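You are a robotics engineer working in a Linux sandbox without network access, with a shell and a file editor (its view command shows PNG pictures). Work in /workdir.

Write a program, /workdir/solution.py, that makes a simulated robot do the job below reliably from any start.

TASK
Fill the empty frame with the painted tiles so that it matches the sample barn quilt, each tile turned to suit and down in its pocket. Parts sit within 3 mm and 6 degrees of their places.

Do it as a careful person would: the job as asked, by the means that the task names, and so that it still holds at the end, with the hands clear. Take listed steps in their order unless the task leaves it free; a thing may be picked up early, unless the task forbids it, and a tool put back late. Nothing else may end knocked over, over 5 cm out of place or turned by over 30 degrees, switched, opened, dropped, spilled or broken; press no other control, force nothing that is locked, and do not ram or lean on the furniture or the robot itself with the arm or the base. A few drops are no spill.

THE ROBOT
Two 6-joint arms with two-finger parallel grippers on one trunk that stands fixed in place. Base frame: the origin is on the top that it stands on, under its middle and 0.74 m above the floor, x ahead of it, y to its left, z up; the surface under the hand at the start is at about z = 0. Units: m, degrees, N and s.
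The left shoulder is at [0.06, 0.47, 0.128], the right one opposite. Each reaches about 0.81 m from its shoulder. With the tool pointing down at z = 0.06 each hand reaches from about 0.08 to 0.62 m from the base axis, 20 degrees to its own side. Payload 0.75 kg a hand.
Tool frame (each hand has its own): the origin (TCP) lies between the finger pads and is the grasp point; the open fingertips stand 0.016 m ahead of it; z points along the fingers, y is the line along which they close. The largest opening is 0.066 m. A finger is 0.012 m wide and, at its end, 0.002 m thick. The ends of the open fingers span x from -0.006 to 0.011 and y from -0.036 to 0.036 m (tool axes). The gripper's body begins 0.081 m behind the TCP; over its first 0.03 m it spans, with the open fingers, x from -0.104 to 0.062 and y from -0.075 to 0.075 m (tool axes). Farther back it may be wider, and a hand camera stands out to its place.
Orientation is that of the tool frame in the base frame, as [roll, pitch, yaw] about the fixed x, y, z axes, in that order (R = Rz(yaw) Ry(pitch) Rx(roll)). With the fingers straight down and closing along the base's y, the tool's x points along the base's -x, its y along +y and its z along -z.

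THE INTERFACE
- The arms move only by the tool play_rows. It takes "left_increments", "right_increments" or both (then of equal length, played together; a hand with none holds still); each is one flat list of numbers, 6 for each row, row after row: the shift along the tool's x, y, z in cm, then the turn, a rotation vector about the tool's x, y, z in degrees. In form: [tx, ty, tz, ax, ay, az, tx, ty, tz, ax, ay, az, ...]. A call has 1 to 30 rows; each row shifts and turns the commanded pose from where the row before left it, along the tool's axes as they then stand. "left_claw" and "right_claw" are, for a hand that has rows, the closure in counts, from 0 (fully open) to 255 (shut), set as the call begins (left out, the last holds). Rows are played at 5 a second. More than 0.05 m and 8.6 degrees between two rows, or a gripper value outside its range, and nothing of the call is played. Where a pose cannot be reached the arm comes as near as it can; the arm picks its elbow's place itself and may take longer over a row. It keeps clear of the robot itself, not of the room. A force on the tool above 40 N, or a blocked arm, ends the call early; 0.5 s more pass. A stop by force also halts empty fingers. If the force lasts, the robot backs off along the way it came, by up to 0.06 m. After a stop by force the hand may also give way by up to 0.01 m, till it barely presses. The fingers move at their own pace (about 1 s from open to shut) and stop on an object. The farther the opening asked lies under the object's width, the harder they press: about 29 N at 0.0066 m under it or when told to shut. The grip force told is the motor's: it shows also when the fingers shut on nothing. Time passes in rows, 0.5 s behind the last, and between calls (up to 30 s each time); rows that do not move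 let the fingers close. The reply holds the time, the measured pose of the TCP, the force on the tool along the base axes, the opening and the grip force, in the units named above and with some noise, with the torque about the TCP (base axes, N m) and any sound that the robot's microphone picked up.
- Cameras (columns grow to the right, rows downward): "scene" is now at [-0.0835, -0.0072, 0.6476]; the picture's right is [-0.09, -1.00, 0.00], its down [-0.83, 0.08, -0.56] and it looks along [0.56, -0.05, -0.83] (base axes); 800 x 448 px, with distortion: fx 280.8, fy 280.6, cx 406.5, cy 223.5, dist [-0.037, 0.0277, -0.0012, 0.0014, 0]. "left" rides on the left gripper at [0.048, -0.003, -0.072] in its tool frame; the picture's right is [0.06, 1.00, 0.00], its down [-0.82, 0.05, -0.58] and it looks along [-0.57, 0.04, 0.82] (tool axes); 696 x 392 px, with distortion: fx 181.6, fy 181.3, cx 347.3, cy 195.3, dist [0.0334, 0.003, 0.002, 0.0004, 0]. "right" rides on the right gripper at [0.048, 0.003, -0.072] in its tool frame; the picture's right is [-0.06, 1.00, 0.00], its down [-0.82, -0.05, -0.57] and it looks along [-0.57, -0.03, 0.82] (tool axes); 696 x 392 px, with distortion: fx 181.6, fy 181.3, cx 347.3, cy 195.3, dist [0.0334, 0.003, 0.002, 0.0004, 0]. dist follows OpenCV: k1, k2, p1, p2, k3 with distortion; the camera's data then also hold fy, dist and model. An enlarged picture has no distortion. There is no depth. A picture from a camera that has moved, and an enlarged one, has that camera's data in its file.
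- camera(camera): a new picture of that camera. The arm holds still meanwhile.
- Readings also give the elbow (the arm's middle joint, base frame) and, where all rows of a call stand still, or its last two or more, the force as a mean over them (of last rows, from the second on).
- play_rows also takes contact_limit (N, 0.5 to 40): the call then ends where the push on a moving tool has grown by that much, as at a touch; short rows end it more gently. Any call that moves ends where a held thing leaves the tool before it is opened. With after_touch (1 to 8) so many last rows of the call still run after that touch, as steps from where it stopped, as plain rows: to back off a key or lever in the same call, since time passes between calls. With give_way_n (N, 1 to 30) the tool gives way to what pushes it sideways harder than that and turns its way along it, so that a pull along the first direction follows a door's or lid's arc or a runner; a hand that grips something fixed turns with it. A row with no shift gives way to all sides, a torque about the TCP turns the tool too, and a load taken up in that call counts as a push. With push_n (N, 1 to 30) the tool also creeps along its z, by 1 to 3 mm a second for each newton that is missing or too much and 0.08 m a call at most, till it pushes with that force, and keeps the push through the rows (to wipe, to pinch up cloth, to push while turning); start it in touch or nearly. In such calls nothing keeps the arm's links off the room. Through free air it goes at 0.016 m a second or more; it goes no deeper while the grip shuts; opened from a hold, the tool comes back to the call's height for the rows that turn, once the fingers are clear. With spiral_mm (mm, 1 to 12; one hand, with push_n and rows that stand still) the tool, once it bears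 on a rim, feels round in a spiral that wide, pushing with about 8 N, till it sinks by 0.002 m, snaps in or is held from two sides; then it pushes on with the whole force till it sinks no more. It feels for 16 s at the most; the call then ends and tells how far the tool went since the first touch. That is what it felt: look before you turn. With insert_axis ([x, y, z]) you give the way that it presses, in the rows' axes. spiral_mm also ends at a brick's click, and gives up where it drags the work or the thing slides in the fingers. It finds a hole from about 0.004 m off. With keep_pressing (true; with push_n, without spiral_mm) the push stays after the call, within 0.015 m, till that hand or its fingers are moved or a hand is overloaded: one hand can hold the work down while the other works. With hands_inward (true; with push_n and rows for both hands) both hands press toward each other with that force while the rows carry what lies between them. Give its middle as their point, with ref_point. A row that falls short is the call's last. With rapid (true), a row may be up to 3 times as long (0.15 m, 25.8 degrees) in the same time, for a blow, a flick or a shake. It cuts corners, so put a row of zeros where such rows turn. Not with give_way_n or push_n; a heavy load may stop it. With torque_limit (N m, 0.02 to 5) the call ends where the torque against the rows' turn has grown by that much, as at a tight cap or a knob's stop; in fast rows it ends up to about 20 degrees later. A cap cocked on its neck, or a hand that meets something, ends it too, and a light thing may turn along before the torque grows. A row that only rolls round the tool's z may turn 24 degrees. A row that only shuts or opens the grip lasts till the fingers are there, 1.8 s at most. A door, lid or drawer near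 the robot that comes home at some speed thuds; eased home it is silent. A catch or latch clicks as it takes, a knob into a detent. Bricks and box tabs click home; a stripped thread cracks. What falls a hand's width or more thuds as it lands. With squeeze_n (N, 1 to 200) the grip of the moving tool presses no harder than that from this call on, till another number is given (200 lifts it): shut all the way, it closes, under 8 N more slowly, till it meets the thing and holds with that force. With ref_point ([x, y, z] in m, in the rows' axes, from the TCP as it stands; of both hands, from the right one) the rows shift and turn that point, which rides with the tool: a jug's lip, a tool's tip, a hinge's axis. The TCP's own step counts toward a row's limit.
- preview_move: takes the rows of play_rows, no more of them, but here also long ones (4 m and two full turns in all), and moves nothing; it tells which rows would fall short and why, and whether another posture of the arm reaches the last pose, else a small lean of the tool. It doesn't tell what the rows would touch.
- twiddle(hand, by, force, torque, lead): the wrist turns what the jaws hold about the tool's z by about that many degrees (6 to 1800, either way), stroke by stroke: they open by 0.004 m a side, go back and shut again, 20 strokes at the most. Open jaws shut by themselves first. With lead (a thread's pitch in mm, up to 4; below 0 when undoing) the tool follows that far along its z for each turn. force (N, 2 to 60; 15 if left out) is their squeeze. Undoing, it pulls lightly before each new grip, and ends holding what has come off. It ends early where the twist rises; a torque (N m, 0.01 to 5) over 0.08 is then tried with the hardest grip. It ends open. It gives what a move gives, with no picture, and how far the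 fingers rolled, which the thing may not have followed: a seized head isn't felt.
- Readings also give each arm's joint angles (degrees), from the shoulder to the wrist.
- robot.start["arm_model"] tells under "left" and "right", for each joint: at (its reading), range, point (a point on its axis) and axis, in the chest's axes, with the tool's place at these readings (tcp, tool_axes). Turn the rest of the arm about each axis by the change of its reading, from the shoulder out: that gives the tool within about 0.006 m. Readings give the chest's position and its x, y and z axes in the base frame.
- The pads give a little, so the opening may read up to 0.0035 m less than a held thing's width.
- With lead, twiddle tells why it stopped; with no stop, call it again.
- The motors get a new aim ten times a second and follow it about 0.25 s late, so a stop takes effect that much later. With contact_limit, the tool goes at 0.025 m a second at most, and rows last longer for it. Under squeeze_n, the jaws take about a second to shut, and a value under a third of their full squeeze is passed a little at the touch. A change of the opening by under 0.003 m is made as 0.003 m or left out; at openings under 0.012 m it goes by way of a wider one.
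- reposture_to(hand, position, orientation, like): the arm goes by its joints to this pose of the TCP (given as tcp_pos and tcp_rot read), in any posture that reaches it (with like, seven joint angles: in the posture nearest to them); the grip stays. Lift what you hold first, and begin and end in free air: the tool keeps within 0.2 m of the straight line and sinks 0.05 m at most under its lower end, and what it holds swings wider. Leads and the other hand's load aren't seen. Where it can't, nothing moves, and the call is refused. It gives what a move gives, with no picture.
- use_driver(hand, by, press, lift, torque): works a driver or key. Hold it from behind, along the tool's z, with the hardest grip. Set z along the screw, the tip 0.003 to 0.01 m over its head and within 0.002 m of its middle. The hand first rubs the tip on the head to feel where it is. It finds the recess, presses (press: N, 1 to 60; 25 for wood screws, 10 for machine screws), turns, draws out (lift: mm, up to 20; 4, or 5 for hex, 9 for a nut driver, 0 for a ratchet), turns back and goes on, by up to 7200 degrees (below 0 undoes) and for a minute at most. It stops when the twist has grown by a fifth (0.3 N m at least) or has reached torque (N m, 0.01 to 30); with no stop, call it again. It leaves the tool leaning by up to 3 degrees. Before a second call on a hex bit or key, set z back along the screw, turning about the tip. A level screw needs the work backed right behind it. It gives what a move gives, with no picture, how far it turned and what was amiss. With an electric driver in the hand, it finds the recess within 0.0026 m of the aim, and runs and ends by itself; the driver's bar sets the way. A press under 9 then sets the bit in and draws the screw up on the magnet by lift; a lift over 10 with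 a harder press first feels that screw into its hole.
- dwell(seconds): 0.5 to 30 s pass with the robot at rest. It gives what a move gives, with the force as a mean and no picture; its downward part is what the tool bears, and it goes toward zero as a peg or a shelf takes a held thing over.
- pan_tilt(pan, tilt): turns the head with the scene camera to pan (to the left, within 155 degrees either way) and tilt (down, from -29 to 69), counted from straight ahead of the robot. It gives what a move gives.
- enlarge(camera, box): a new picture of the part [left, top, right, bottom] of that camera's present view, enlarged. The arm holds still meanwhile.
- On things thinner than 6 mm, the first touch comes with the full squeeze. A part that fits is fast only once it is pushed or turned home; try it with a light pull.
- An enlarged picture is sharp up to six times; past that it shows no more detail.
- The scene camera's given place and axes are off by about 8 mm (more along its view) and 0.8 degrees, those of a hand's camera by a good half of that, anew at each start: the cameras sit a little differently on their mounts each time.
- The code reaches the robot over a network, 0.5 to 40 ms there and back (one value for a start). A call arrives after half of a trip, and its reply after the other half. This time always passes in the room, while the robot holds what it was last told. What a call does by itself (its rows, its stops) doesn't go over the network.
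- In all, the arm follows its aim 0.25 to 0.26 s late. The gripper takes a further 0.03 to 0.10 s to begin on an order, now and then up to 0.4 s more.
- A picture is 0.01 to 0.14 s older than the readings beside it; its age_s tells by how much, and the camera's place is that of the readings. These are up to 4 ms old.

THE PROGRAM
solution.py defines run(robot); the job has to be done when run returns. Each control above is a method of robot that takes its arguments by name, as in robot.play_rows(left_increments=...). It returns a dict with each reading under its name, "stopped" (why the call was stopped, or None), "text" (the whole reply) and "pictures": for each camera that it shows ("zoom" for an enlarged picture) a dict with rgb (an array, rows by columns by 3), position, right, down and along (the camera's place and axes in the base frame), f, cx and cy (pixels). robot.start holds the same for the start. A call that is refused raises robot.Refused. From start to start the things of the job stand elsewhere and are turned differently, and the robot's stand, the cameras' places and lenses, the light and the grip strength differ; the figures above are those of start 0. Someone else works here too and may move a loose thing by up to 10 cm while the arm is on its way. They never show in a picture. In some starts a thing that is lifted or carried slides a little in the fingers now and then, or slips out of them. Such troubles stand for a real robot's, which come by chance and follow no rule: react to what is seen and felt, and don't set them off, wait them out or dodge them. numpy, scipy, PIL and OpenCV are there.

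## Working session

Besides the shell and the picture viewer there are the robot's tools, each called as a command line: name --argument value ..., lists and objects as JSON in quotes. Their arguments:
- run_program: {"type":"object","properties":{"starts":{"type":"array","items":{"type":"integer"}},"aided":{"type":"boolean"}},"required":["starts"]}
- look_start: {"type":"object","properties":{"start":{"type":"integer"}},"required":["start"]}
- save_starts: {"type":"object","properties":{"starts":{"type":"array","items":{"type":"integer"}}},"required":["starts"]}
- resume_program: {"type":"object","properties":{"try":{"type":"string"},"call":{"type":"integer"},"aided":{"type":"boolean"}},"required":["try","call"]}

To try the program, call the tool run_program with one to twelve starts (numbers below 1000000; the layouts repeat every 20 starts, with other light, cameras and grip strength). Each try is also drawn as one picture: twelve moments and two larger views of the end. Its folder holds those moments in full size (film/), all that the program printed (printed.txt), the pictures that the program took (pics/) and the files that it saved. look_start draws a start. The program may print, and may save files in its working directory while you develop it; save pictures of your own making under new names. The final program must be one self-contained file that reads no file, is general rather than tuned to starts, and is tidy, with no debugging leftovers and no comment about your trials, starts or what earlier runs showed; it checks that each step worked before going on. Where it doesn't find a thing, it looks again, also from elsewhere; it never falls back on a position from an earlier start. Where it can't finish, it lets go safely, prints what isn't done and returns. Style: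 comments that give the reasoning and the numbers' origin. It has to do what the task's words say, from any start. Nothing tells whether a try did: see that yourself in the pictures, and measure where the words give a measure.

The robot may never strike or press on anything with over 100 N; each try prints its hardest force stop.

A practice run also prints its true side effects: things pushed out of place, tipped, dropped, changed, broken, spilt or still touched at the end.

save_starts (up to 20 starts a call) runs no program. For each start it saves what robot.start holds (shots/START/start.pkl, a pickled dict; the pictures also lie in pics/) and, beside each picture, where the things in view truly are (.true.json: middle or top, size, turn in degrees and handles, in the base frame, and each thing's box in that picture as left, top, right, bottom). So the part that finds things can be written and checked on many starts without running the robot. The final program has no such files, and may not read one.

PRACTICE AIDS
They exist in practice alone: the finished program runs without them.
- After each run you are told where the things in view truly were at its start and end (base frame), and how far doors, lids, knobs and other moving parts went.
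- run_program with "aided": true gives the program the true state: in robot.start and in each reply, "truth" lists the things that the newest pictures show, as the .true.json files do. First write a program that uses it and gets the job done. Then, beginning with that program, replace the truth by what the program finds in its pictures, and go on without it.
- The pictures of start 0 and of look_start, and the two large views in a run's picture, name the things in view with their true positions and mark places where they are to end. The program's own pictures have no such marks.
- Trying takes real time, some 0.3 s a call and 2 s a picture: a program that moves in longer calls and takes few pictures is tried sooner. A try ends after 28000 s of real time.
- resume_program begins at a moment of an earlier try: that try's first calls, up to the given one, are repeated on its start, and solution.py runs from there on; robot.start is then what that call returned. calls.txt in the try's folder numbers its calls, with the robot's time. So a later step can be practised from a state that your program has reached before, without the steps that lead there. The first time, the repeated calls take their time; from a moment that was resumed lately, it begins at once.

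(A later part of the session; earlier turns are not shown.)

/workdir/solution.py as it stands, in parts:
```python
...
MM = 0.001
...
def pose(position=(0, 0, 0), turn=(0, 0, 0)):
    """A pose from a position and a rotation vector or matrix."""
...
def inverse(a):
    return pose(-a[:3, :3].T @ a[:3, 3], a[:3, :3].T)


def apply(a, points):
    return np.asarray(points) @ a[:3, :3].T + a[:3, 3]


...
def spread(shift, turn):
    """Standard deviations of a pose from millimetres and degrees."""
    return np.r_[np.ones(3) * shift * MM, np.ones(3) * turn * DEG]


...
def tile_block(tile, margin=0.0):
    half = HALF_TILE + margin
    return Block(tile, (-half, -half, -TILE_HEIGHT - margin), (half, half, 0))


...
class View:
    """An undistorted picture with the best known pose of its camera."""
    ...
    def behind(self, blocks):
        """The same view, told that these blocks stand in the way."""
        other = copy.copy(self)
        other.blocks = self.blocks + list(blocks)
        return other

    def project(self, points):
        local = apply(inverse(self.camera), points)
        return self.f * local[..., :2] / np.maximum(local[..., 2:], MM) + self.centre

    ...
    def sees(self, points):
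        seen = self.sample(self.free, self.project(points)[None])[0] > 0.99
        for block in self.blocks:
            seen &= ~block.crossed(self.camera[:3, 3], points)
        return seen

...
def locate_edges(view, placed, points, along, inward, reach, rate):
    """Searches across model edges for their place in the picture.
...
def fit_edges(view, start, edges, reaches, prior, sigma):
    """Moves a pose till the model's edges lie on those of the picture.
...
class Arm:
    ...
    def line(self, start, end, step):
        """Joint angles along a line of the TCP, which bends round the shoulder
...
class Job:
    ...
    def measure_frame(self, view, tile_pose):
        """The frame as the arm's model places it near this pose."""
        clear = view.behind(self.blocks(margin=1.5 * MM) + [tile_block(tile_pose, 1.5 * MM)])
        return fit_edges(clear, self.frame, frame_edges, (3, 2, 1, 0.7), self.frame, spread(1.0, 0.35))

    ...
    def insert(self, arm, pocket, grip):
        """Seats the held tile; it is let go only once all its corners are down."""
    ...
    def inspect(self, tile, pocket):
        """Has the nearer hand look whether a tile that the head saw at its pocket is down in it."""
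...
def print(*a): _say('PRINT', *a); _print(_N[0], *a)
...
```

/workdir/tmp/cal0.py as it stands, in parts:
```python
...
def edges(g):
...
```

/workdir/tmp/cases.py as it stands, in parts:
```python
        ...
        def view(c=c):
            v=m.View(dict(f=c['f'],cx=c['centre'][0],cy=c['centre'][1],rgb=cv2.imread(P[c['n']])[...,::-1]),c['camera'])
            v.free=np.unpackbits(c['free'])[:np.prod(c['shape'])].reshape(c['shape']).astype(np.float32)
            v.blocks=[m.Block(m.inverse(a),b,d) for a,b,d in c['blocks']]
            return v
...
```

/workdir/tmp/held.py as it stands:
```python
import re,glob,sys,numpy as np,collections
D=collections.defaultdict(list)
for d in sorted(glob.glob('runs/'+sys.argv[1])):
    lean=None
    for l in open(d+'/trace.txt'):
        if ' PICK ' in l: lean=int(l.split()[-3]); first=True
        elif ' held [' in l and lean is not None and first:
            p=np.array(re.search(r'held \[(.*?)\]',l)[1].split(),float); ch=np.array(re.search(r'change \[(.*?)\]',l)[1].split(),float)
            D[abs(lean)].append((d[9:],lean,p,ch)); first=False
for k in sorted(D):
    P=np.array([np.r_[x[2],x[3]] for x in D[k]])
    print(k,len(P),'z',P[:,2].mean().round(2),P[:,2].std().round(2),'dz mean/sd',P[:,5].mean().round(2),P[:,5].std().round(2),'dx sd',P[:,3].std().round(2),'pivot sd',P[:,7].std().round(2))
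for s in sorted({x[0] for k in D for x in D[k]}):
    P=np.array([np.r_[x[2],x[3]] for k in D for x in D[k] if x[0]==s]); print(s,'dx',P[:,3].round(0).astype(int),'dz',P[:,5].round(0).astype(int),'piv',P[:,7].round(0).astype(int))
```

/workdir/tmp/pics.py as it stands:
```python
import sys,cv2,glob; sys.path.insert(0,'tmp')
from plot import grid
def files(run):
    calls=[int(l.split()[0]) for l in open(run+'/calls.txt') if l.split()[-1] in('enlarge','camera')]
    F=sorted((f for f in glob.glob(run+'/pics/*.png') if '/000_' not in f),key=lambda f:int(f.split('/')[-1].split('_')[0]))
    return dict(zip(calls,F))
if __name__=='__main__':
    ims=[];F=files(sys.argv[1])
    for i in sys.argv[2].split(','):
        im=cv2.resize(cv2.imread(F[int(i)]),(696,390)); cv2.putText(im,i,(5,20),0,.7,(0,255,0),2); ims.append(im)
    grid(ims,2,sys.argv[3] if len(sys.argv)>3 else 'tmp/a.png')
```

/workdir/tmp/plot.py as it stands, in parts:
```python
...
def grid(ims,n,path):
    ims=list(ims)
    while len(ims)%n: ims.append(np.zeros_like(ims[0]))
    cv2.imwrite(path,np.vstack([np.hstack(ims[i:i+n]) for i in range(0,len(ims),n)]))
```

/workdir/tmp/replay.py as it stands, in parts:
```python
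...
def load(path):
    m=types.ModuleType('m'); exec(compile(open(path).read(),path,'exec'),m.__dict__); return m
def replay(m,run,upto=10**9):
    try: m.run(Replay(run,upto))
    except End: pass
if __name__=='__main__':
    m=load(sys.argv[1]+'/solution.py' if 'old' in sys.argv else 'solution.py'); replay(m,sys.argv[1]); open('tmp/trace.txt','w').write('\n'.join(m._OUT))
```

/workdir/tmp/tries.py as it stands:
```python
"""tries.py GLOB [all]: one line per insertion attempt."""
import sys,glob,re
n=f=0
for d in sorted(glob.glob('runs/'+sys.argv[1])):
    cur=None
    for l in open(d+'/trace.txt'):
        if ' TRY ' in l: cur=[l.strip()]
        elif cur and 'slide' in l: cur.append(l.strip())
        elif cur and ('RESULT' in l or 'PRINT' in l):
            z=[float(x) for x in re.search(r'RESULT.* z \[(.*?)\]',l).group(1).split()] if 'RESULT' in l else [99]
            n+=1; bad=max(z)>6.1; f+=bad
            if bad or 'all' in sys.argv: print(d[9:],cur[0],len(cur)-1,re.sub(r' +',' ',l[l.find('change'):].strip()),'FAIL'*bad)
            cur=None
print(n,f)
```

View /workdir/tmp/a.png

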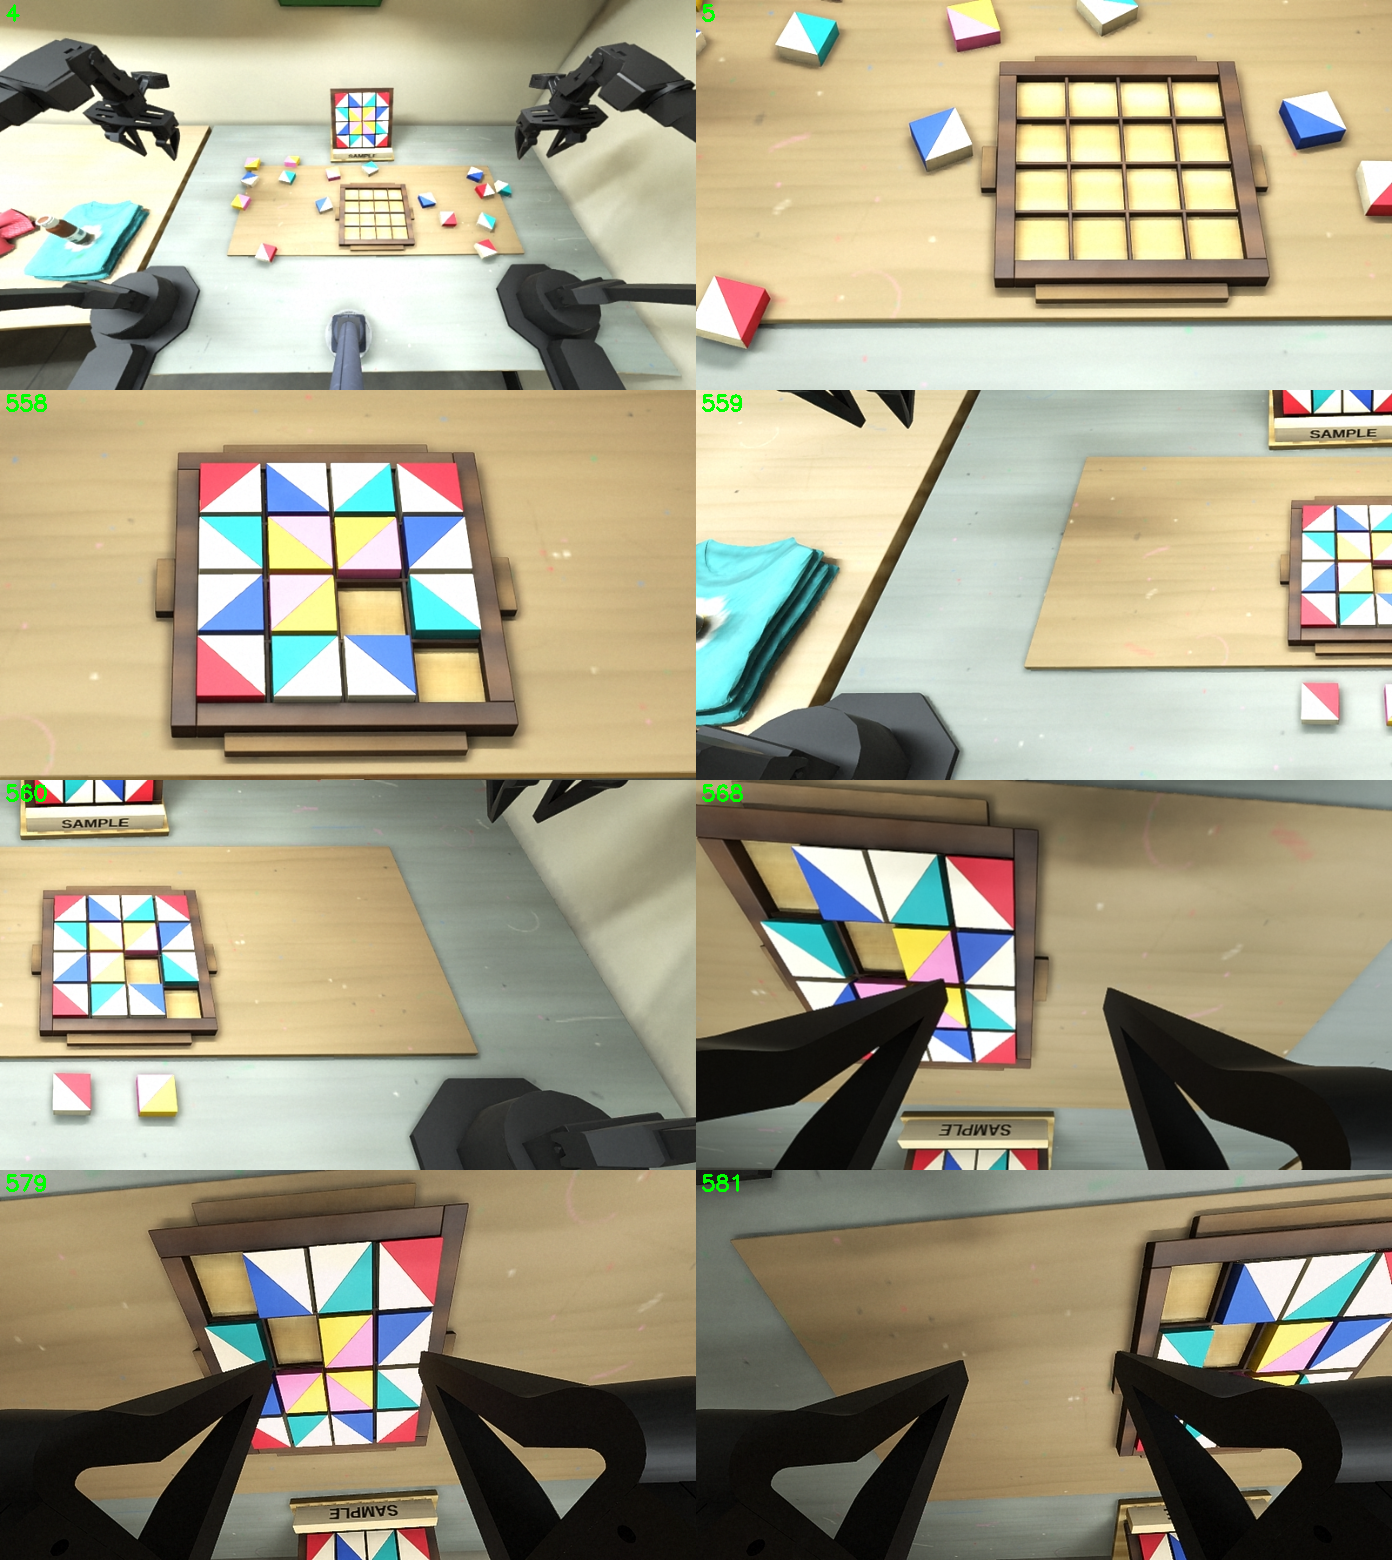

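```bash
cd /workdir && python tmp/tries.py '014_*' | cut -c1-200; python tmp/held.py '014_*' | head -4; for p in "35 190 226" "35 414 418" "39 228 237" "51 150 160"; do set -- $p; echo "== $1"; awk -v a=$2 -v b=$3 '$1>=a && $1<=b' runs/014_start$1/trace.txt | grep -v "    tile\|frame" | cut -c1-190 | sed 's/  */ /g'; done
```

```text
start23 277 TRY (2, 3) right close y el 100 tilt 5 1 7 change [ 0.7 0.5 -2.5 1.4 -10.3 -0.4] RESULT gap [3.6 0.6] far [-1.5 0.2] z [0.2 8.6 0.7 9.1] yaw 0.3 FAIL
start32 360 TRY (3, 1) left close x el 75 tilt 16 1 7 change [ 0.4 0.3 -1.6 0.7 -7.8 -0.3] RESULT gap [ 1.2 -2.2] far [-0.4 3.5] z [6.9 8.4 2.7 4.1] yaw 0.2 FAIL
start32 370 TRY (3, 1) left close x el 69 tilt 11 1.5 7 change [ 0.1 0.1 -0.4 1.7 -1.8 0.3] RESULT gap [1.1 0.4] far [0.3 0.4] z [5.4 7.8 5.5 7.9] yaw -0.4 FAIL
start32 380 TRY (3, 1) left close x el 70 tilt 11 1 5 change [ 0.1 0.2 -0.5 1.8 -2. 0.2] RESULT gap [1.1 0.1] far [0.3 0.6] z [5.1 7.6 5.1 7.5] yaw -0.4 FAIL
start32 388 TRY (3, 1) left close x el 70 tilt 11 2 8 change [ 0. 0. -0.1 0.1 -0.8 -0. ] RESULT gap [0.8 0.5] far [0.4 0.4] z [4.3 5.6 4.9 6.3] yaw -0.2 FAIL
start33 60 TRY (0, 0) left close y el 57 tilt 4 1 6 change [ 0. -0. -0.2 -0.2 0.1 -0.1] RESULT gap [-0.9 2. ] far [ 1.8 -0.8] z [6.4 7.4 7.7 8.7] yaw -0.1 FAIL
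start33 136 TRY (0, 3) right close x el 75 tilt 4 1 6 change [-0.3 -0. -0.3 -0.3 1.5 0.1] RESULT gap [0.1 1.1] far [ 0.9 -0.1] z [4. 4.6 6.2 6.8] yaw -0.1 FAIL
start34 98 TRY (0, 3) right close x el 63 tilt 4 1 4 change [-0.1 0. 0.1 0.3 -0.1 0.1] RESULT gap [0.4 1.7] far [ 0.7 -0.7] z [4.9 6. 6.3 7.4] yaw -0.0 FAIL
start35 192 TRY (1, 0) left close y el 59 tilt 7 1 7 change [-0.5 -0. -0.4 -0.2 5.3 0.2] RESULT gap [-2. 1.5] far [ 3.4 -0.9] z [7.8 5.3 9.3 6.8] yaw -0.5 FAIL
start35 202 TRY (1, 0) left close y el 56 tilt 3 1.5 9 change [ 0.1 -0.1 -0.4 -0.5 1.9 -0.1] RESULT gap [-3.8 3.5] far [ 4.9 -2.6] z [7.6 7.5 8.7 8.6] yaw -0.1 FAIL
start35 214 TRY (1, 0) left close y el 62 tilt 9 1 8 change [-0.2 -0.1 -0.4 -0.3 3.7 0.1] RESULT gap [-1.8 2.6] far [ 3.2 -2. ] z [7.6 6.4 8.9 7.7] yaw -0.6 FAIL
start38 88 TRY (0, 2) right close x el 62 tilt 17 1 9 change [ 0.8 -0.1 -0.7 -0.1 -5.8 0. ] RESULT gap [-5.5 1. ] far [ 6.7 -0.1] z [12.8 13.3 11. 11.5] yaw -0.2 FAIL
start38 121 TRY (0, 3) right close x el 60 tilt 4 1 4 change [-0.1 -0. -0.1 -0. 0.3 0.2] RESULT gap [0.2 1.6] far [ 0.9 -0.6] z [4.8 5.7 6.5 7.5] yaw -0.1 FAIL
start42 44 TRY (0, 0) left close y el 49 tilt 8 1 4 change [ 0.5 0. -0.3 0.1 -3. 0. ] RESULT gap [-0.8 0.8] far [1.8 0.2] z [5.2 4. 6.5 5.3] yaw -0.0 FAIL
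start45 63 TRY (0, 1) left close x el 76 tilt 16 1 7 change [ 0.1 0.3 -0.3 1. 0.9 0.1] RESULT gap [0.1 2.5] far [ 0.8 -1.4] z [4.4 4.6 6.4 6.6] yaw -0.1 FAIL
start46 95 TRY (0, 3) right close x el 87 tilt 4 1 4 change [-0.3 -0.1 -0.1 -0.1 2.2 0.2] RESULT gap [0.3 0.5] far [0.8 0.6] z [2.5 3.6 5.2 6.3] yaw -0.1 FAIL
start51 128 TRY (1, 0) left close y el 59 tilt 7 1 7 change [-0.3 -0. -0.4 -0.3 4.7 0.1] RESULT gap [-2.1 1.6] far [ 3.3 -0.8] z [7.2 5.3 8.7 6.8] yaw -0.3 FAIL
start51 138 TRY (1, 0) left close y el 55 tilt 3 1.5 9 change [-0.3 -0. -0.4 -0. 4.1 0.1] RESULT gap [-2.4 3.1] far [ 4. -2.7] z [7.3 5.7 8.9 7.2] yaw -0.9 FAIL
start51 150 TRY (1, 0) left close y el 59 tilt 7 1 6 change [-0.3 -0. -0.4 -0.2 3.9 0.2] RESULT gap [-1.5 2.9] far [ 2.9 -2.3] z [7.3 6. 8.6 7.3] yaw -0.6 FAIL
206 19
0 146 z -6.81 1.27 dz mean/sd -0.82 1.07 dx sd 0.67 pivot sd 0.46
10 56 z -6.9 1.41 dz mean/sd -0.69 1.11 dx sd 0.72 pivot sd 0.46
20 9 z -6.72 1.34 dz mean/sd -0.8 0.79 dx sd 0.74 pivot sd 0.37
30 7 z -6.49 0.82 dz mean/sd -0.84 0.62 dx sd 0.94 pivot sd 0.83
== 35
190 claw 0 38.8 32.9 [441.6 210.4 18.9]
190 INSERT (1, 0) left lean 0 yaw 0
191 move l [333. 4. 57.] err [-1.3 -1.5 0. -0. 0. 0. ] el 59 F [1.4, -1.4, 2.5] gap 38.8 4
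192 held [-0.9 -0.1 -8.6] change [-0.4 -0.1 -1.2 -0.6 -0. -0.3] 
192 TRY (1, 0) left close y el 59 tilt 7 1
193 slide 1 gap [1.6 1.1] far [-0.3 0. ] z [19.3 23.1 21.2 25.1] yaw -0.0 err [-0.4 1. -2. ] el 61 F [2.3, -4.9, 0.0]
194 slide 1 gap [2.4 1.8] far [-1.1 -0.6] z [13.7 17.9 15.6 19.9] yaw -0.0 err [0.3 0.3 0.2] el 62 F [1.3, -2.1, 2.7]
195 slide 1 gap [2.4 2.4] far [-1. -1.3] z [ 6.6 10.8 8.7 12.9] yaw -0.1 err [ 0.3 -0.3 -1.6] el 62 F [5.0, -6.5, 7.8]
196 slide 2 gap [ 0.8 -0.8] far [0.6 1.8] z [ 6.6 10.5 8.2 12.1] yaw -0.1 err [-1.3 -1.6 0.9] el 63 F [3.5, -6.7, 0.7]
197 slide 2 gap [ 0.7 -0.8] far [0.6 1.9] z [ 6.9 10.7 8.5 12.3] yaw -0.1 err [-1.3 -1.6 1.9] el 63 F [0.1, -2.4, 1.3]
198 slide 2 gap [ 0.8 -0.8] far [0.5 1.9] z [ 6.5 10.3 8.1 12. ] yaw -0.0 err [-1.2 -1.5 2.5] el 63 F [4.3, -8.6, 5.9]
199 slide 3 gap [-0.7 1.6] far [ 1.8 -0.7] z [6. 7.2 7.6 8.8] yaw -0.1 err [-1.1 -1.3 7.8] el 59 F [-8.6, 13.5, 8.6]
200 held [-1.4 -0.1 -9.1] change [-0.5 -0. -0.4 -0.2 5.3 0.2] RESULT gap [-2. 1.5] far [ 3.4 -0.9] z [7.8 5.3 9.3 6.8] yaw -0.5
201 move l [330. 4. 54.] err [ 0.5 0.3 -1. 0.1 -0. -0.1] el 56 F [0.5, -1.2, -5.2] gap 38.8 1
202 held [-1.6 -0.1 -9. ] change [-0.2 0. 0. 0.1 1.3 0.1] 
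202 TRY (1, 0) left close y el 56 tilt 3 1.5
203 slide 1 gap [0.3 2.9] far [ 1.1 -1.8] z [21. 24.8 23.2 27. ] yaw -0.1 err [-1.8 -0.8 -0.1] el 66 F [6.6, -12.0, -1.2]
204 slide 1 gap [1.1 2.9] far [ 0.3 -1.8] z [21.8 25.8 24.1 28.1] yaw -0.1 err [-1. -0.8 0.9] el 66 F [-3.2, 6.1, -3.1]
205 slide 1 gap [1.4 3. ] far [ 0.1 -2. ] z [13.9 18. 16.1 20.2] yaw -0.2 err [-0.8 -1. 0.4] el 67 F [0.4, -0.9, 2.7]
206 slide 1 gap [1.2 1.6] far [ 0. -0.4] z [14.9 19. 16.8 20.9] yaw 0.0 err [-0.8 0.4 0.8] el 67 F [-0.2, -1.6, -0.6]
207 slide 1 gap [1.8 2.2] far [-0.4 -1.2] z [ 7.9 11.9 9.8 13.9] yaw -0.1 err [-0.3 -0.2 -0.5] el 67 F [-0.3, -2.1, 2.5]
208 slide 2 gap [ 1.1 -0.8] far [0.3 1.8] z [ 7.9 11.8 9.2 13.1] yaw -0.2 err [-1. -2.8 2.1] el 67 F [3.9, -8.5, 4.3]
209 slide 2 gap [ 0.9 -0.8] far [0.5 1.7] z [ 7.8 11.6 9.3 13.1] yaw -0.3 err [-1.1 -2.8 3.7] el 67 F [2.7, -6.7, 5.2]
210 slide 2 gap [ 1.5 -0.6] far [-0.1 1.6] z [ 7.6 11.6 9.2 13.2] yaw -0.2 err [-0.6 -2.9 5. ] el 68 F [3.3, -8.5, 7.0]
211 slide 3 gap [-2.9 3.7] far [ 4.1 -2.8] z [6.7 7.9 8.1 9.3] yaw -0.2 err [-3.3 -3.4 8.4] el 64 F [-7.0, 11.3, 6.9]
212 held [-1.5 -0.2 -9.4] change [ 0.1 -0.1 -0.4 -0.5 1.9 -0.1] RESULT gap [-3.8 3.5] far [ 4.9 -2.6] z [7.6 7.5 8.7 8.6] yaw -0.1
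213 move l [329. 3. 53.] err [ 0. 0.7 -0.9 0.1 -0. 0.3] el 62 F [-0.2, 0.9, -4.2] gap 38.8 1
214 held [-1.8 -0.1 -9.2] change [-0.3 0. 0.2 0. 0.7 0.1] 
214 TRY (1, 0) left close y el 62 tilt 9 1
215 slide 1 gap [1.2 2.5] far [ 0.2 -1.5] z [21.2 25.3 23.4 27.5] yaw -0.2 err [-0.9 -0.4 0.2] el 69 F [5.2, -11.7, -1.5]
216 slide 1 gap [1.8 1.9] far [-0.5 -0.7] z [12.6 16.7 14.6 18.7] yaw 0.1 err [-0.3 0.2 -1. ] el 70 F [-0.7, 2.3, 0.8]
217 slide 1 gap [1.8 2.3] far [-0.5 -1.1] z [ 9.2 13.5 11.3 15.5] yaw 0.1 err [-0.3 -0.2 1. ] el 70 F [1.0, -1.7, 3.1]
218 slide 1 gap [1.8 2.2] far [-0.4 -1. ] z [ 7.8 12. 9.9 14.1] yaw -0.0 err [-0.3 -0.1 0.5] el 70 F [0.5, -1.9, 6.6]
219 slide 2 gap [ 0.9 -0.4] far [0.4 1.4] z [ 8.1 12.1 9.8 13.7] yaw -0.1 err [-1.1 -2. 2.5] el 70 F [2.1, -7.3, 3.7]
220 slide 2 gap [ 2. -0.5] far [-0.7 1.6] z [ 8.1 12.1 9.9 13.9] yaw -0.1 err [-0.1 -1.8 4.6] el 70 F [1.5, -4.5, 2.3]
221 slide 2 gap [ 1.6 -0.6] far [0. 1.5] z [ 7.9 12.2 10. 14.3] yaw -0.4 err [-0.6 -1.7 5.7] el 71 F [2.2, -5.6, 6.7]
222 slide 3 gap [-0.6 2.9] far [ 1.9 -2.1] z [6.2 7.5 7.7 9. ] yaw -0.4 err [-1.1 -2.7 8. ] el 67 F [-5.3, 7.8, 6.9]
223 held [-2. -0.2 -9.7] change [-0.2 -0.1 -0.4 -0.3 3.7 0.1] RESULT gap [-1.8 2.6] far [ 3.2 -2. ] z [7.6 6.4 8.9 7.7] yaw -0.6
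224 move l [331. 4. 53.] err [ 1. -0.1 -0.8 0. -0.1 0.4] el 64 F [1.4, -0.4, -5.0] gap 38.8 1
225 held [-2.1 -0.2 -9.4] change [-0.1 -0. 0.3 0.2 0.1 0. ] 
225 PRINT Looking again: the tile has shifted too far in the fingers
225 SETDOWN
== 35
414 claw 0 38.8 32.6 [139.5 87.7 6.6]
414 INSERT (2, 2) right lean 0 yaw 90
416 move r [291. -83. 55.] err [ 1.1 0.3 0.3 0.1 -0.1 -0.1] el 98 F [1.5, 1.2, 2.5] gap 38.8 4
417 held [ 0.2 -0.3 -11.5] change [ 0.5 -0.3 -1.1 -0.6 0.4 0.1] 
417 PRINT Looking again: the tile has shifted too far in the fingers
417 SETDOWN
== 39
228 move r [ 491. -162. 70.] err [ 0.9 -1.8 1.3 0. -0.2 -0.5] el 72 F [-7.0, -5.0, -0.9] gap 56.0 3
230 move r [ 490. -161. 36.] err [ 0.1 -0. 0.4 -0.2 0.1 -0.1] el 78 F [1.2, -0.1, 2.8] gap 56.0 1
232 move r [ 491. -161. 21.] err [-0.8 -0.9 -2.1 -0.2 0.2 -0. ] el 78 F [-4.1, -2.6, 0.6] gap 56.0 fine 1
233 claw 0 39.2 22.3 [ 489.9 -161.6 18.1]
233 INSERT (2, 2) right lean 10 yaw 180
235 move r [ 299. -105. 57.] err [-0.3 0.1 1.3 0. -0.1 0.1] el 104 F [-0.2, 0.0, 3.1] gap 39.2 4
236 held [ 4.3 -0.4 -10.1] change [ 1.8 -0.4 -2.3 0.6 1.5 0.1] 
236 PRINT Looking again: the tile has shifted too far in the fingers
236 SETDOWN
== 51
150 held [-0.5 -0. -7. ] change [-0.1 0. 0.1 0.1 0.6 -0.1] 
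150 TRY (1, 0) left close y el 59 tilt 7 1
151 slide 1 gap [1.5 2. ] far [-0.2 -0.9] z [20.6 24.5 22.6 26.5] yaw -0.0 err [-0.5 0. -0.6] el 68 F [6.4, -11.5, -1.4]
152 slide 1 gap [1.8 1.9] far [-0.5 -0.7] z [12.8 16.7 14.8 18.7] yaw 0.0 err [-0.2 0.2 -0.9] el 68 F [0.8, -2.3, 3.1]
153 slide 1 gap [2.2 2.7] far [-1. -1.5] z [ 8.3 12.2 10.3 14.2] yaw 0.1 err [ 0.2 -0.6 -0.1] el 69 F [0.9, -0.9, 3.1]
154 slide 2 gap [ 2. -0.3] far [-0.7 1.4] z [ 8.6 12.4 10.1 13.9] yaw 0.0 err [-0. -2.1 2.8] el 69 F [1.0, -3.1, 0.1]
155 slide 2 gap [ 2.8 -0.4] far [-1.5 1.5] z [ 6.2 10.3 7.8 11.9] yaw -0.0 err [ 0.8 -1.9 2.9] el 69 F [4.0, -8.3, 4.0]
156 slide 3 gap [-1. 3.] far [ 2.2 -2.1] z [5.7 7.1 7.1 8.6] yaw -0.3 err [-1.5 -2.7 7.6] el 66 F [-4.7, 9.1, 6.4]
157 held [-0.8 -0.1 -7.4] change [-0.3 -0. -0.4 -0.2 3.9 0.2] RESULT gap [-1.5 2.9] far [ 2.9 -2.3] z [7.3 6. 8.6 7.3] yaw -0.6
158 move l [347. -3. 55.] err [ 0.4 -0.2 0.3 0.1 0.1 -0. ] el 63 F [0.9, -1.3, -4.5] gap 39.0 1
159 held [-0.8 -0.1 -7.3] change [-0.1 -0. 0.1 -0.2 -0.1 0. ] 
159 PRINT Looking again: the tile has shifted too far in the fingers
159 SETDOWN
160 move l [156. -1. 23.] err [-1.5 -1.5 2.8 -0. 0.3 -0.4] el 94 F [0.9, -1.7, 2.7] gap 39.0 4
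```

```bash
cd /workdir && ls tmp/*.py | tr '\n' ' '; cat tmp/plot.py | head -50; for s in 35 51; do grep -n "frame" runs/014_start$s/trace.txt | awk '$1+0>0' | sed -n 9,30p | cut -c1-120; done
```

```text
tmp/base.py tmp/cal0.py tmp/cal1.py tmp/cams.py tmp/cases.py tmp/col.py tmp/d2.py tmp/d3.py tmp/d4.py tmp/dump.py tmp/dump2.py tmp/dyn.py tmp/exp_tail.py tmp/fing.py tmp/geo0.py tmp/held.py tmp/hy.py tmp/hy2.py tmp/lag.py tmp/lag2.py tmp/lag3.py tmp/mont.py tmp/ov.py tmp/pics.py tmp/plan.py tmp/plot.py tmp/q1.py tmp/q10.py tmp/q11.py tmp/q12.py tmp/q13.py tmp/q2.py tmp/q3.py tmp/q4.py tmp/q5.py tmp/q6.py tmp/q7.py tmp/q8.py tmp/q9.py tmp/replay.py tmp/s1.py tmp/show.py tmp/t1.py tmp/t2.py tmp/tries.py tmp/v1.py tmp/v2.py tmp/v3.py tmp/v4.py tmp/v5.py import cv2,numpy as np
def scat(series,title='',W=480,H=380,lim=None):
    im=np.full((H,W,3),255,np.uint8)
    X=np.concatenate([s[0] for s in series]);Y=np.concatenate([s[1] for s in series])
    x0,x1,y0,y1=lim or (X.min(),X.max(),Y.min(),Y.max())
    dx=(x1-x0)*.05+1e-9;dy=(y1-y0)*.05+1e-9;x0-=dx;x1+=dx;y0-=dy;y1+=dy
    P=lambda x,y:(int((x-x0)/(x1-x0)*W),int(H-(y-y0)/(y1-y0)*H))
    def ticks(a,b):
        s=10**np.floor(np.log10((b-a)/4)); s*= 5 if (b-a)/s>20 else 2 if (b-a)/s>8 else 1
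        return np.arange(np.ceil(a/s)*s,b,s)
    for t in ticks(x0,x1): cv2.line(im,P(t,y0),P(t,y1),(220,220,220) if abs(t)>1e-9 else (120,120,120)); cv2.putText(im,'%g'%round(t,4),(P(t,y0)[0],H-3),0,.4,(0,0,0))
    for t in ticks(y0,y1): cv2.line(im,P(x0,t),P(x1,t),(220,220,220) if abs(t)>1e-9 else (120,120,120)); cv2.putText(im,'%g'%round(t,4),(2,P(x0,t)[1]),0,.4,(0,0,0))
    for s,c in zip(series,[(200,0,0),(0,0,220),(0,150,0),(0,150,200),(150,0,150),(0,0,0)]*3):
        for x,y in zip(*s): cv2.circle(im,P(x,y),2,c,-1)
    cv2.putText(im,title,(40,15),0,.5,(0,0,0)); cv2.rectangle(im,(0,0),(W-1,H-1),(0,0,0)); return im
def grid(ims,n,path):
    ims=list(ims)
    while len(ims)%n: ims.append(np.zeros_like(ims[0]))
    cv2.imwrite(path,np.vstack([np.hstack(ims[i:i+n]) for i in range(0,len(ims),n)]))
74:86   frame l 0.86 130 [ 1.5  0.7  0.2 -0.2  0.  -0. ]
123:136   frame r 0.89 113 [ 0.1 -0.6 -0.4  0.1 -0.1 -0.1]
149:154   frame r 0.91 116 [ 0.9 -0.4 -0.2  0.2 -0.3 -0. ]
175:175   frame r 0.93 94 [ 0.4 -0.5  0.   0.  -0.3  0. ]
200:192   frame l 0.81 90 [-0.8 -1.2  0.   0.2 -0.4  0.3]
214:202   frame l 0.76 83 [-0.2  0.1  0.2  0.3 -0.5  0.1]
230:214   frame l 0.84 90 [ 0.   0.6  0.   0.3 -0.5  0.2]
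245:225   frame l 0.9 100 [ 0.1  1.   0.1  0.3 -0.4  0.2]
287:269   frame r 0.81 58 [-0.8  1.3 -0.   0.3 -0.1  0.1]
312:288   frame l 0.74 78 [ 0.6 -0.1 -0.9  0.2  0.1  0.2]
352:324   frame r 0.77 80 [ 0.   0.3 -0.1  0.1 -0.1  0.1]
376:343   frame r 0.87 67 [-0.2  0.1 -0.1 -0.  -0.   0. ]
403:364   frame l 0.83 68 [ 0.1  1.5 -0.4  0.  -0.1 -0.1]
428:384   frame l 0.84 76 [ 0.6  0.8 -0.2 -0.1  0.1 -0.1]
467:417   frame r 0.82 55 [-0.3 -0.9  1.4 -0.  -0.8 -0.1]
529:470   frame r 0.68 32 [-0.2 -0.4 -0.3 -0.   0.  -0.1]
555:489   frame r 0.96 51 [-0.7 -1.  -0.3  0.1  0.1  0.1]
594:522   frame r 0.84 37 [-0.8 -0.5 -0.3  0.1 -0.   0. ]
44:53   frame r 0.82 84 [-0.8  0.  -0.2  0.  -0.2  0.1]
69:72   frame r 0.89 111 [ 0.8  0.9 -0.3  0.1 -0.1 -0. ]
95:91   frame r 0.89 116 [ 0.6 -0.3 -0.3  0.1 -0.1 -0.1]
120:110   frame r 0.9 103 [ 0.3  0.3 -0.2 -0.  -0.1  0. ]
144:128   frame l 0.86 96 [-0.2 -0.6  0.2  0.3 -0.5  0.3]
158:138   frame l 0.85 93 [-0.2  0.6  0.2  0.2 -0.6  0.2]
174:150   frame l 0.79 90 [-0.2  0.5  0.2  0.2 -0.3  0.2]
187:159   frame l 0.85 94 [-0.3  0.3 -0.5  0.2 -0.3  0.2]
215:181   frame r 0.97 122 [ 0.2  0.1 -0.   0.1  0.  -0. ]
243:203   frame l 0.71 72 [ 0.9  0.5 -0.7  0.2  0.  -0. ]
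297:250   frame r 0.78 86 [-0.2  0.9 -0.2  0.  -0.  -0.1]
321:267   frame r 0.84 61 [-0.2 -0.3 -0.2 -0.1  0.   0. ]
348:287   frame l 0.88 67 [-0.9  1.6 -0.1 -0.  -0.1 -0.1]
375:308   frame l 0.81 76 [ 0.9  0.8 -0.1 -0.2  0.1  0. ]
400:328   frame r 0.82 63 [-0.6 -0.6  1.1 -0.1 -0.8 -0. ]
426:346   frame r 0.72 31 [-0.6  0.1  1.  -0.2 -0.4 -0.1]
453:365   frame l 0.98 52 [-0.4 -1.7 -0.2  0.1 -0.1  0.2]
478:384   frame r 0.85 47 [-1.1 -0.6 -0.6  0.1  0.1  0.3]
```

```bash
cd /workdir && cat > tmp/ov2.py <<'E'
"""ov2.py RUN calls [new]: overlays of every edge fit's last round in those calls."""
import sys,cv2,numpy as np; sys.path.insert(0,'tmp')
from replay import *
from plot import grid
run=sys.argv[1]; calls=list(map(int,sys.argv[2].split(',')))
m=load('solution.py' if 'new' in sys.argv else run+'/solution.py'); ims={}; Z=2
f=m.fit_edges
def g(view,start,edges,reaches,prior,sigma):
    r=f(view,start,edges,reaches,prior,sigma); n=m._N[0]
    if n in calls and r.share>0.5:
        im=ims.setdefault(n,cv2.resize(view.rgb[...,::-1].clip(0,255).astype(np.uint8),None,fx=Z,fy=Z,interpolation=cv2.INTER_CUBIC))
        p,a,i,rate=edges(view,r.pose); w=m.apply(r.pose,p); px=view.project(w); seen=view.sees(w)
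        idx,pix,nor,_=m.locate_edges(view,r.pose,p,a,i,1.5*m.MM,rate)
        P=lambda q:tuple(((q+.5)*Z-.5).round().astype(int))
        for q in px[seen]: cv2.circle(im,P(q),2,(0,0,255),-1)
        for k,q in zip(idx,pix): cv2.circle(im,P(px[k]),2,(0,200,0),-1); cv2.line(im,P(px[k]),P(px[k]+5*(q-px[k])),(255,0,255),1)
        cv2.putText(im,str(n),(5,25),0,.8,(0,255,0),2)
    return r
m.fit_edges=g; replay(m,run,max(calls)+1)
grid([ims[c] for c in calls if c in ims],1,'tmp/a.png')
E
python tmp/ov2.py runs/014_start35 214,223
```

```text
48 Looking again: the right arm stopped: out of reach
100 Looking again: the blue tile is not where it was
calls 224 real 40 cpu 40 INSERT 5 TRY 7 SETDOWN 1 INSPECT 0 survey 3
```

View /workdir/tmp/a.png

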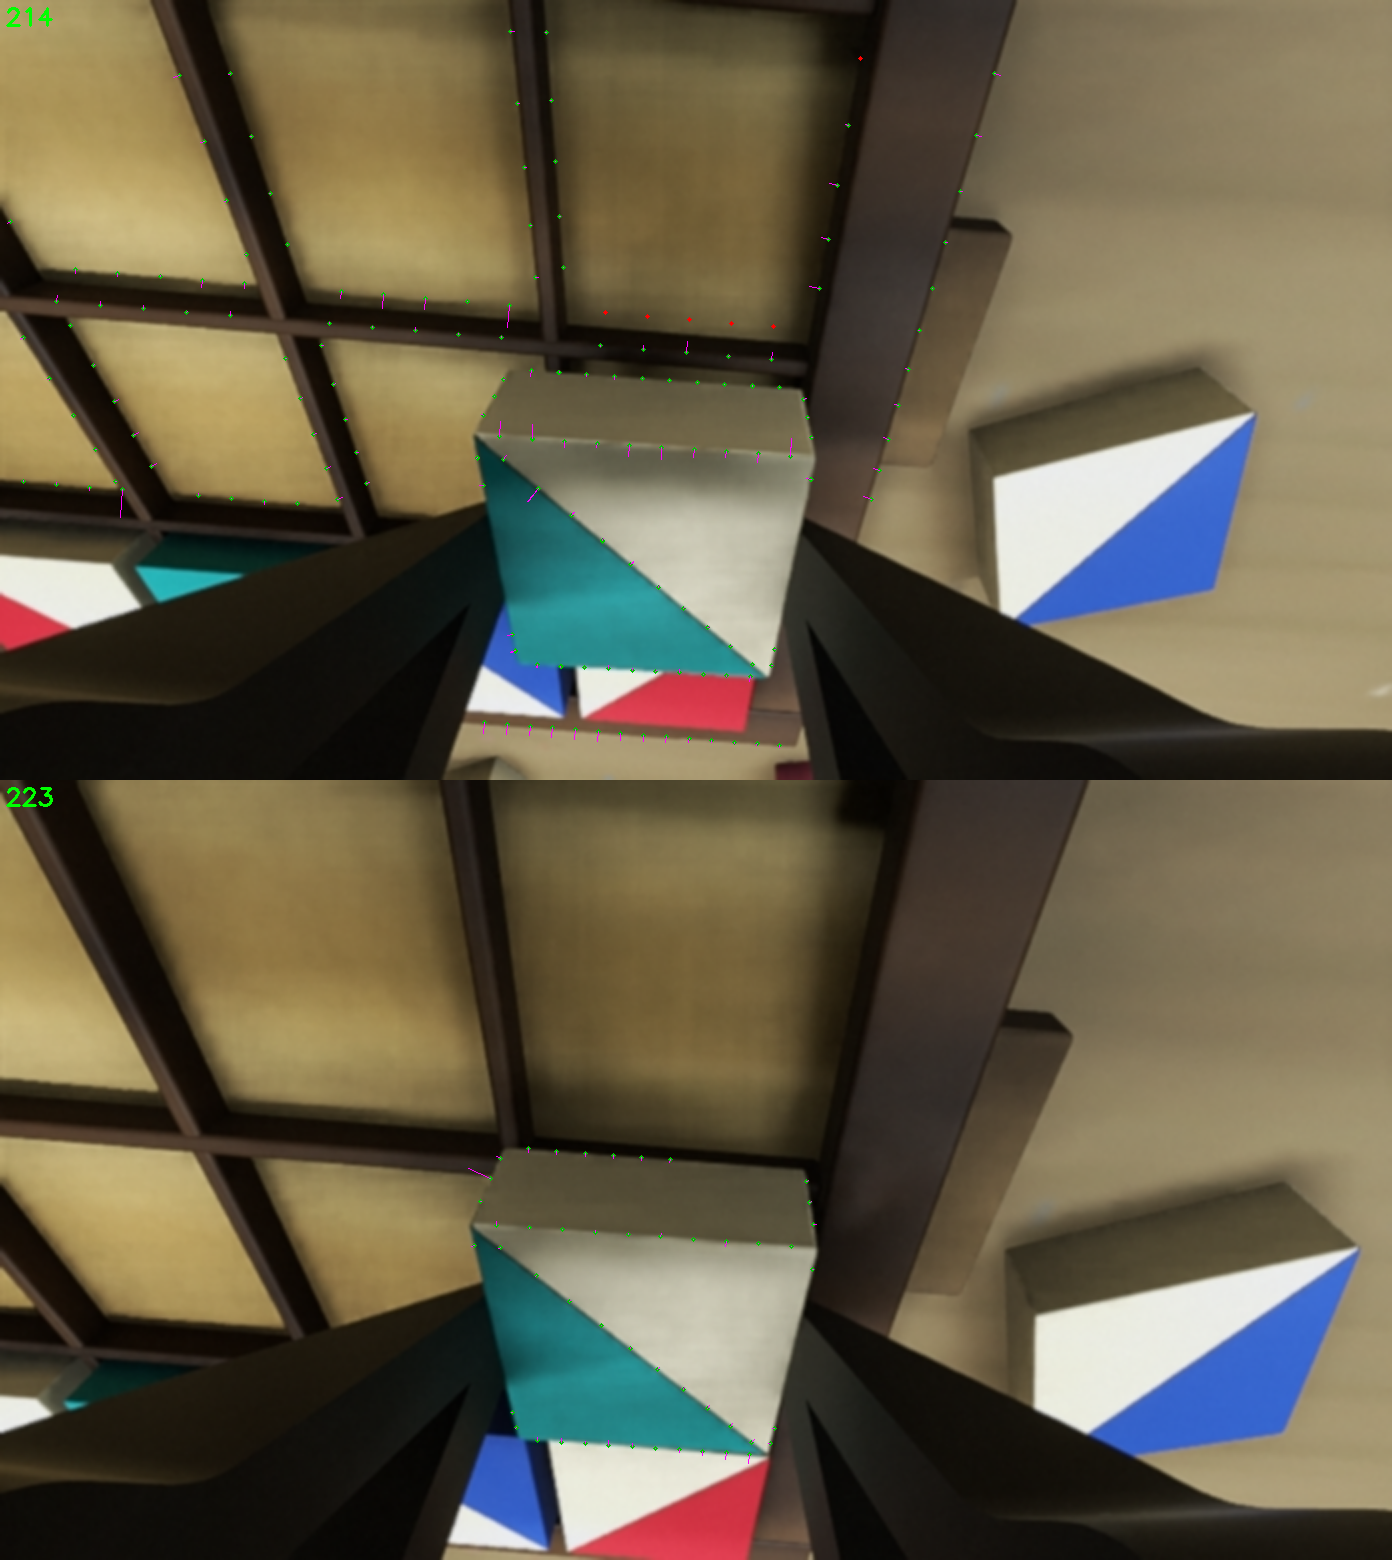

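```bash
cd /workdir && cat > tmp/dumpf.py <<'E'
"""dumpf.py RUN: records the inputs of every measure_frame."""
import sys,pickle,numpy as np,os,inspect; sys.path.insert(0,'tmp')
from replay import *
for run in sys.argv[1:]:
    m=load(run+'/solution.py'); out=[]; F=files(run)
    f=m.Job.measure_frame
    def g(s,view,tile):
        r=f(s,view,tile)
        out.append(dict(run=run,call=m._N[0],file=F[m._N[0]],who=inspect.stack()[1].function,camera=view.camera,f=view.f,centre=view.centre,free=np.packbits(view.free>0.5),shape=view.free.shape,
                        tiles=[t.pose for t in s.tiles()],tile=tile,frame=s.frame,fit=r.pose,share=r.share,count=r.count))
        return r
    m.Job.measure_frame=g; m._print=lambda *a:None; replay(m,run)
    pickle.dump(out,open('tmp/ff/'+os.path.basename(run)+'.pkl','wb'))
E
mkdir -p tmp/ff; export OMP_NUM_THREADS=1 OPENBLAS_NUM_THREADS=1; ls -d runs/014_* runs/012_* | timeout 570 xargs -P2 -n1 python tmp/dumpf.py; ls tmp/ff | wc -l
```

```text
20
```

```bash
cd /workdir && cat > tmp/ff.py <<'E'
import sys,pickle,glob,cv2,numpy as np,types; sys.path.insert(0,'tmp')
from replay import load
def cases(who=None):
    return [c for f in sorted(glob.glob('tmp/ff/*.pkl')) for c in pickle.load(open(f,'rb')) if who in (None,c['who'])]
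def view(m,c):
    v=m.View(dict(f=c['f'],cx=c['centre'][0],cy=c['centre'][1],rgb=cv2.imread(c['file'])[...,::-1].copy()),c['camera'])
    v.free=np.unpackbits(c['free'])[:np.prod(c['shape'])].reshape(c['shape']).astype(np.float32); return v
def clear(m,c):
    return view(m,c).behind([m.tile_block(t,1.5e-3) for t in c['tiles']+[c['tile']]])
def at_tile(m,c,a,b):
    """How the pocket under the tile moves from frame pose a to b (mm)."""
    p=m.apply(m.inverse(a),c['tile'][:3,3]); p[2]=0.008
    return (m.apply(b,p)-m.apply(a,p))*1e3
E
cat > tmp/f1.py <<'E'
from ff import *
m=load('solution.py'); MM=1e-3; R=[]
C=cases(); k=int(sys.argv[1])
for c in C[k::2]:
    v=clear(m,c); fits=[]
    for s in [(0,0),(2.5,0),(-2.5,0),(0,2.5),(0,-2.5)]:
        st=c['frame']@m.pose((s[0]*MM,s[1]*MM,0))
        r=m.fit_edges(v,st,m.frame_edges,(3,2,1,0.7),st,m.spread(1.0,0.35)); fits.append((r.count,r.share,r.pose))
    R.append((c['run'],c['call'],c['who'],[(n,s,at_tile(m,c,c['frame'],p)) for n,s,p in fits]))
pickle.dump(R,open('tmp/f1_%d.pkl'%k,'wb'))
E
export OMP_NUM_THREADS=1 OPENBLAS_NUM_THREADS=1; time (python tmp/f1.py 0 & python tmp/f1.py 1; wait); python - <<'E'
import pickle,numpy as np
np.set_printoptions(precision=1,suppress=True)
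R=sorted(pickle.load(open('/workdir/tmp/f1_0.pkl','rb'))+pickle.load(open('/workdir/tmp/f1_1.pkl','rb')),key=lambda r:r[:2]); n=0
for run,call,who,F in R:
    b=max(F,key=lambda f:f[1]); d=b[2]-F[0][2]
    if np.abs(d).max()>1.0:
        n+=1
        if who=='take_aim': print(run[5:],call,F[0][0],round(F[0][1],2),F[0][2],'->',b[0],round(b[1],2),b[2])
print(n,len(R)); 
for w in ('take_aim','confirm'):
    B=np.array([max(F,key=lambda f:f[1])[2] for _,_,who,F in R if who==w]); print(w,len(B),B.std(0),np.percentile(np.abs(B),99,axis=0), np.percentile([F[0][0] for _,_,who,F in R if who==w],[1,5,25,50]))
E
```

```text
012_start22 142 66 0.69 [-0.1 -0.1  0. ] -> 63 0.71 [3.  0.4 1.3]
012_start22 201 47 0.81 [-1.4  1.  -0.6] -> 56 0.84 [0.9 0.9 0.2]
012_start22 315 16 0.76 [-0.7 -0.   0.1] -> 16 0.8 [-0.5  1.5  0.7]
012_start24 310 21 0.68 [-0.1 -0.3  0.8] -> 23 0.72 [-0.2 -1.6  0.2]
012_start26 269 75 0.75 [-0.3  1.9 -0.3] -> 75 0.77 [-0.   2.3  2. ]
012_start26 346 18 0.44 [-1.   0.8  2. ] -> 25 0.64 [-0.1  0.1 -0. ]
012_start26 384 8 0.47 [-0.5  0.1  0.2] -> 8 0.73 [-0.5  2.5  0.1]
012_start28 67 91 0.73 [ 1.6 -0.3 -0. ] -> 119 0.94 [1.7 2.1 0.1]
012_start28 126 84 0.77 [-1.   2.4  0.1] -> 98 0.86 [ 1.6  2.3 -0.2]
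012_start3 94 70 0.4 [ 1.7  0.1 -1. ] -> 160 0.87 [ 1.7  6.  -0.6]
012_start3 103 68 0.41 [ 1.1  0.1 -0.1] -> 150 0.88 [1.1 5.  0.2]
012_start3 111 67 0.39 [ 1.3  0.1 -0.2] -> 154 0.88 [1.4 4.5 0.1]
012_start3 144 84 0.72 [0.6 1.8 1.2] -> 99 0.84 [3.1 1.7 1.2]
012_start3 229 91 0.81 [-0.3  0.7  0.7] -> 95 0.86 [2.3 0.6 0.4]
012_start31 43 73 0.63 [-1.8  1.6 -0.6] -> 96 0.85 [-2.2  0.9  0.7]
012_start31 153 58 0.74 [-0.1  0.1  1. ] -> 56 0.75 [2.5 0.5 1.8]
012_start31 312 22 0.67 [-2.1  0.5  0.3] -> 20 0.77 [-2.   1.8  1.2]
014_start23 260 56 0.67 [-0.4  0.9  1. ] -> 63 0.78 [-0.8  0.7 -0.2]
014_start32 226 48 0.75 [ 0.9  1.4 -0.2] -> 50 0.93 [-2.   1.4 -0.3]
014_start32 360 18 0.46 [-2.8  0.3  2.9] -> 28 0.72 [-2.3  3.1  0.5]
014_start32 410 16 0.55 [-0.2 -0.   0.6] -> 22 0.73 [0.4 1.2 1. ]
014_start32 430 9 0.9 [-0.1  1.1 -0.4] -> 10 1.0 [-2.5  1.1 -0.4]
014_start33 397 21 0.7 [-1.2  0.3  1. ] -> 22 0.71 [-1.1  1.6  1.9]
014_start34 256 22 0.48 [-1.4  0.6  0.3] -> 29 0.71 [-1.3  3.1  0.2]
014_start34 328 24 0.63 [-3.2  1.7  0.1] -> 29 0.78 [-2.9  2.7  0.9]
014_start34 350 8 0.89 [-0.2  2.1 -0.5] -> 10 1.0 [ 2.3  2.  -0.5]
014_start35 192 90 0.81 [-1.2 -1.1  0.4] -> 101 0.89 [ 1.4 -1.2  0. ]
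014_start35 202 83 0.76 [-0.4  0.1  0.7] -> 99 0.95 [2.2 0.  0.1]
014_start35 214 90 0.84 [-0.3  0.6  0.4] -> 95 0.97 [ 2.3  0.6 -0.1]
014_start35 225 100 0.9 [-0.2  1.   0.5] -> 96 0.95 [ 2.5  0.9 -0.1]
014_start35 269 58 0.81 [-0.9  1.3  0.4] -> 54 0.89 [3.  1.3 0.4]
014_start35 384 76 0.84 [ 0.7  0.9 -0.2] -> 76 0.87 [0.8 1.1 1.1]
014_start38 376 30 0.75 [-1.6  0.4 -0.9] -> 29 0.85 [-1.4  2.   0.3]
014_start39 259 56 0.69 [-0.4 -0.3  0.1] -> 60 0.76 [ 0.1 -0.1  1.2]
014_start42 323 25 0.69 [-0.9  0.5 -0.3] -> 23 0.7 [-0.9  1.8  0.5]
014_start45 359 20 0.83 [ 0.5 -0.2  0.2] -> 23 0.96 [0.3 0.9 1.3]
014_start46 294 52 0.83 [-1.8 -1.1 -1.6] -> 58 0.97 [-1.3 -1.6  0.5]
014_start51 128 96 0.86 [-0.6 -0.5  0.8] -> 101 0.98 [ 1.9 -0.5  0.2]
014_start51 138 93 0.85 [-0.5  0.6  0.6] -> 105 0.98 [ 2.2  0.5 -0.2]
014_start51 150 90 0.79 [-0.5  0.6  0.5] -> 94 0.91 [ 2.1  0.5 -0. ]
014_start51 159 94 0.85 [-0.6  0.4 -0.1] -> 92 0.91 [ 2.   0.3 -0.5]
014_start51 308 76 0.81 [ 0.9  0.8 -0.1] -> 86 0.86 [1.  0.9 1.4]
014_start51 404 12 0.57 [-1.5 -0.1  0.5] -> 16 0.7 [-1.4  1.2  1.7]
71 715
take_aim 359 [1.  1.  0.5] [3.  3.4 1.8] [ 8.6 16.  48.  70. ]
confirm 356 [0.8 0.8 0.4] [3.  2.8 1.7] [13.6 16.  37.  67.5]
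real	0m21.042s
user	0m40.955s
sys	0m0.505s
```

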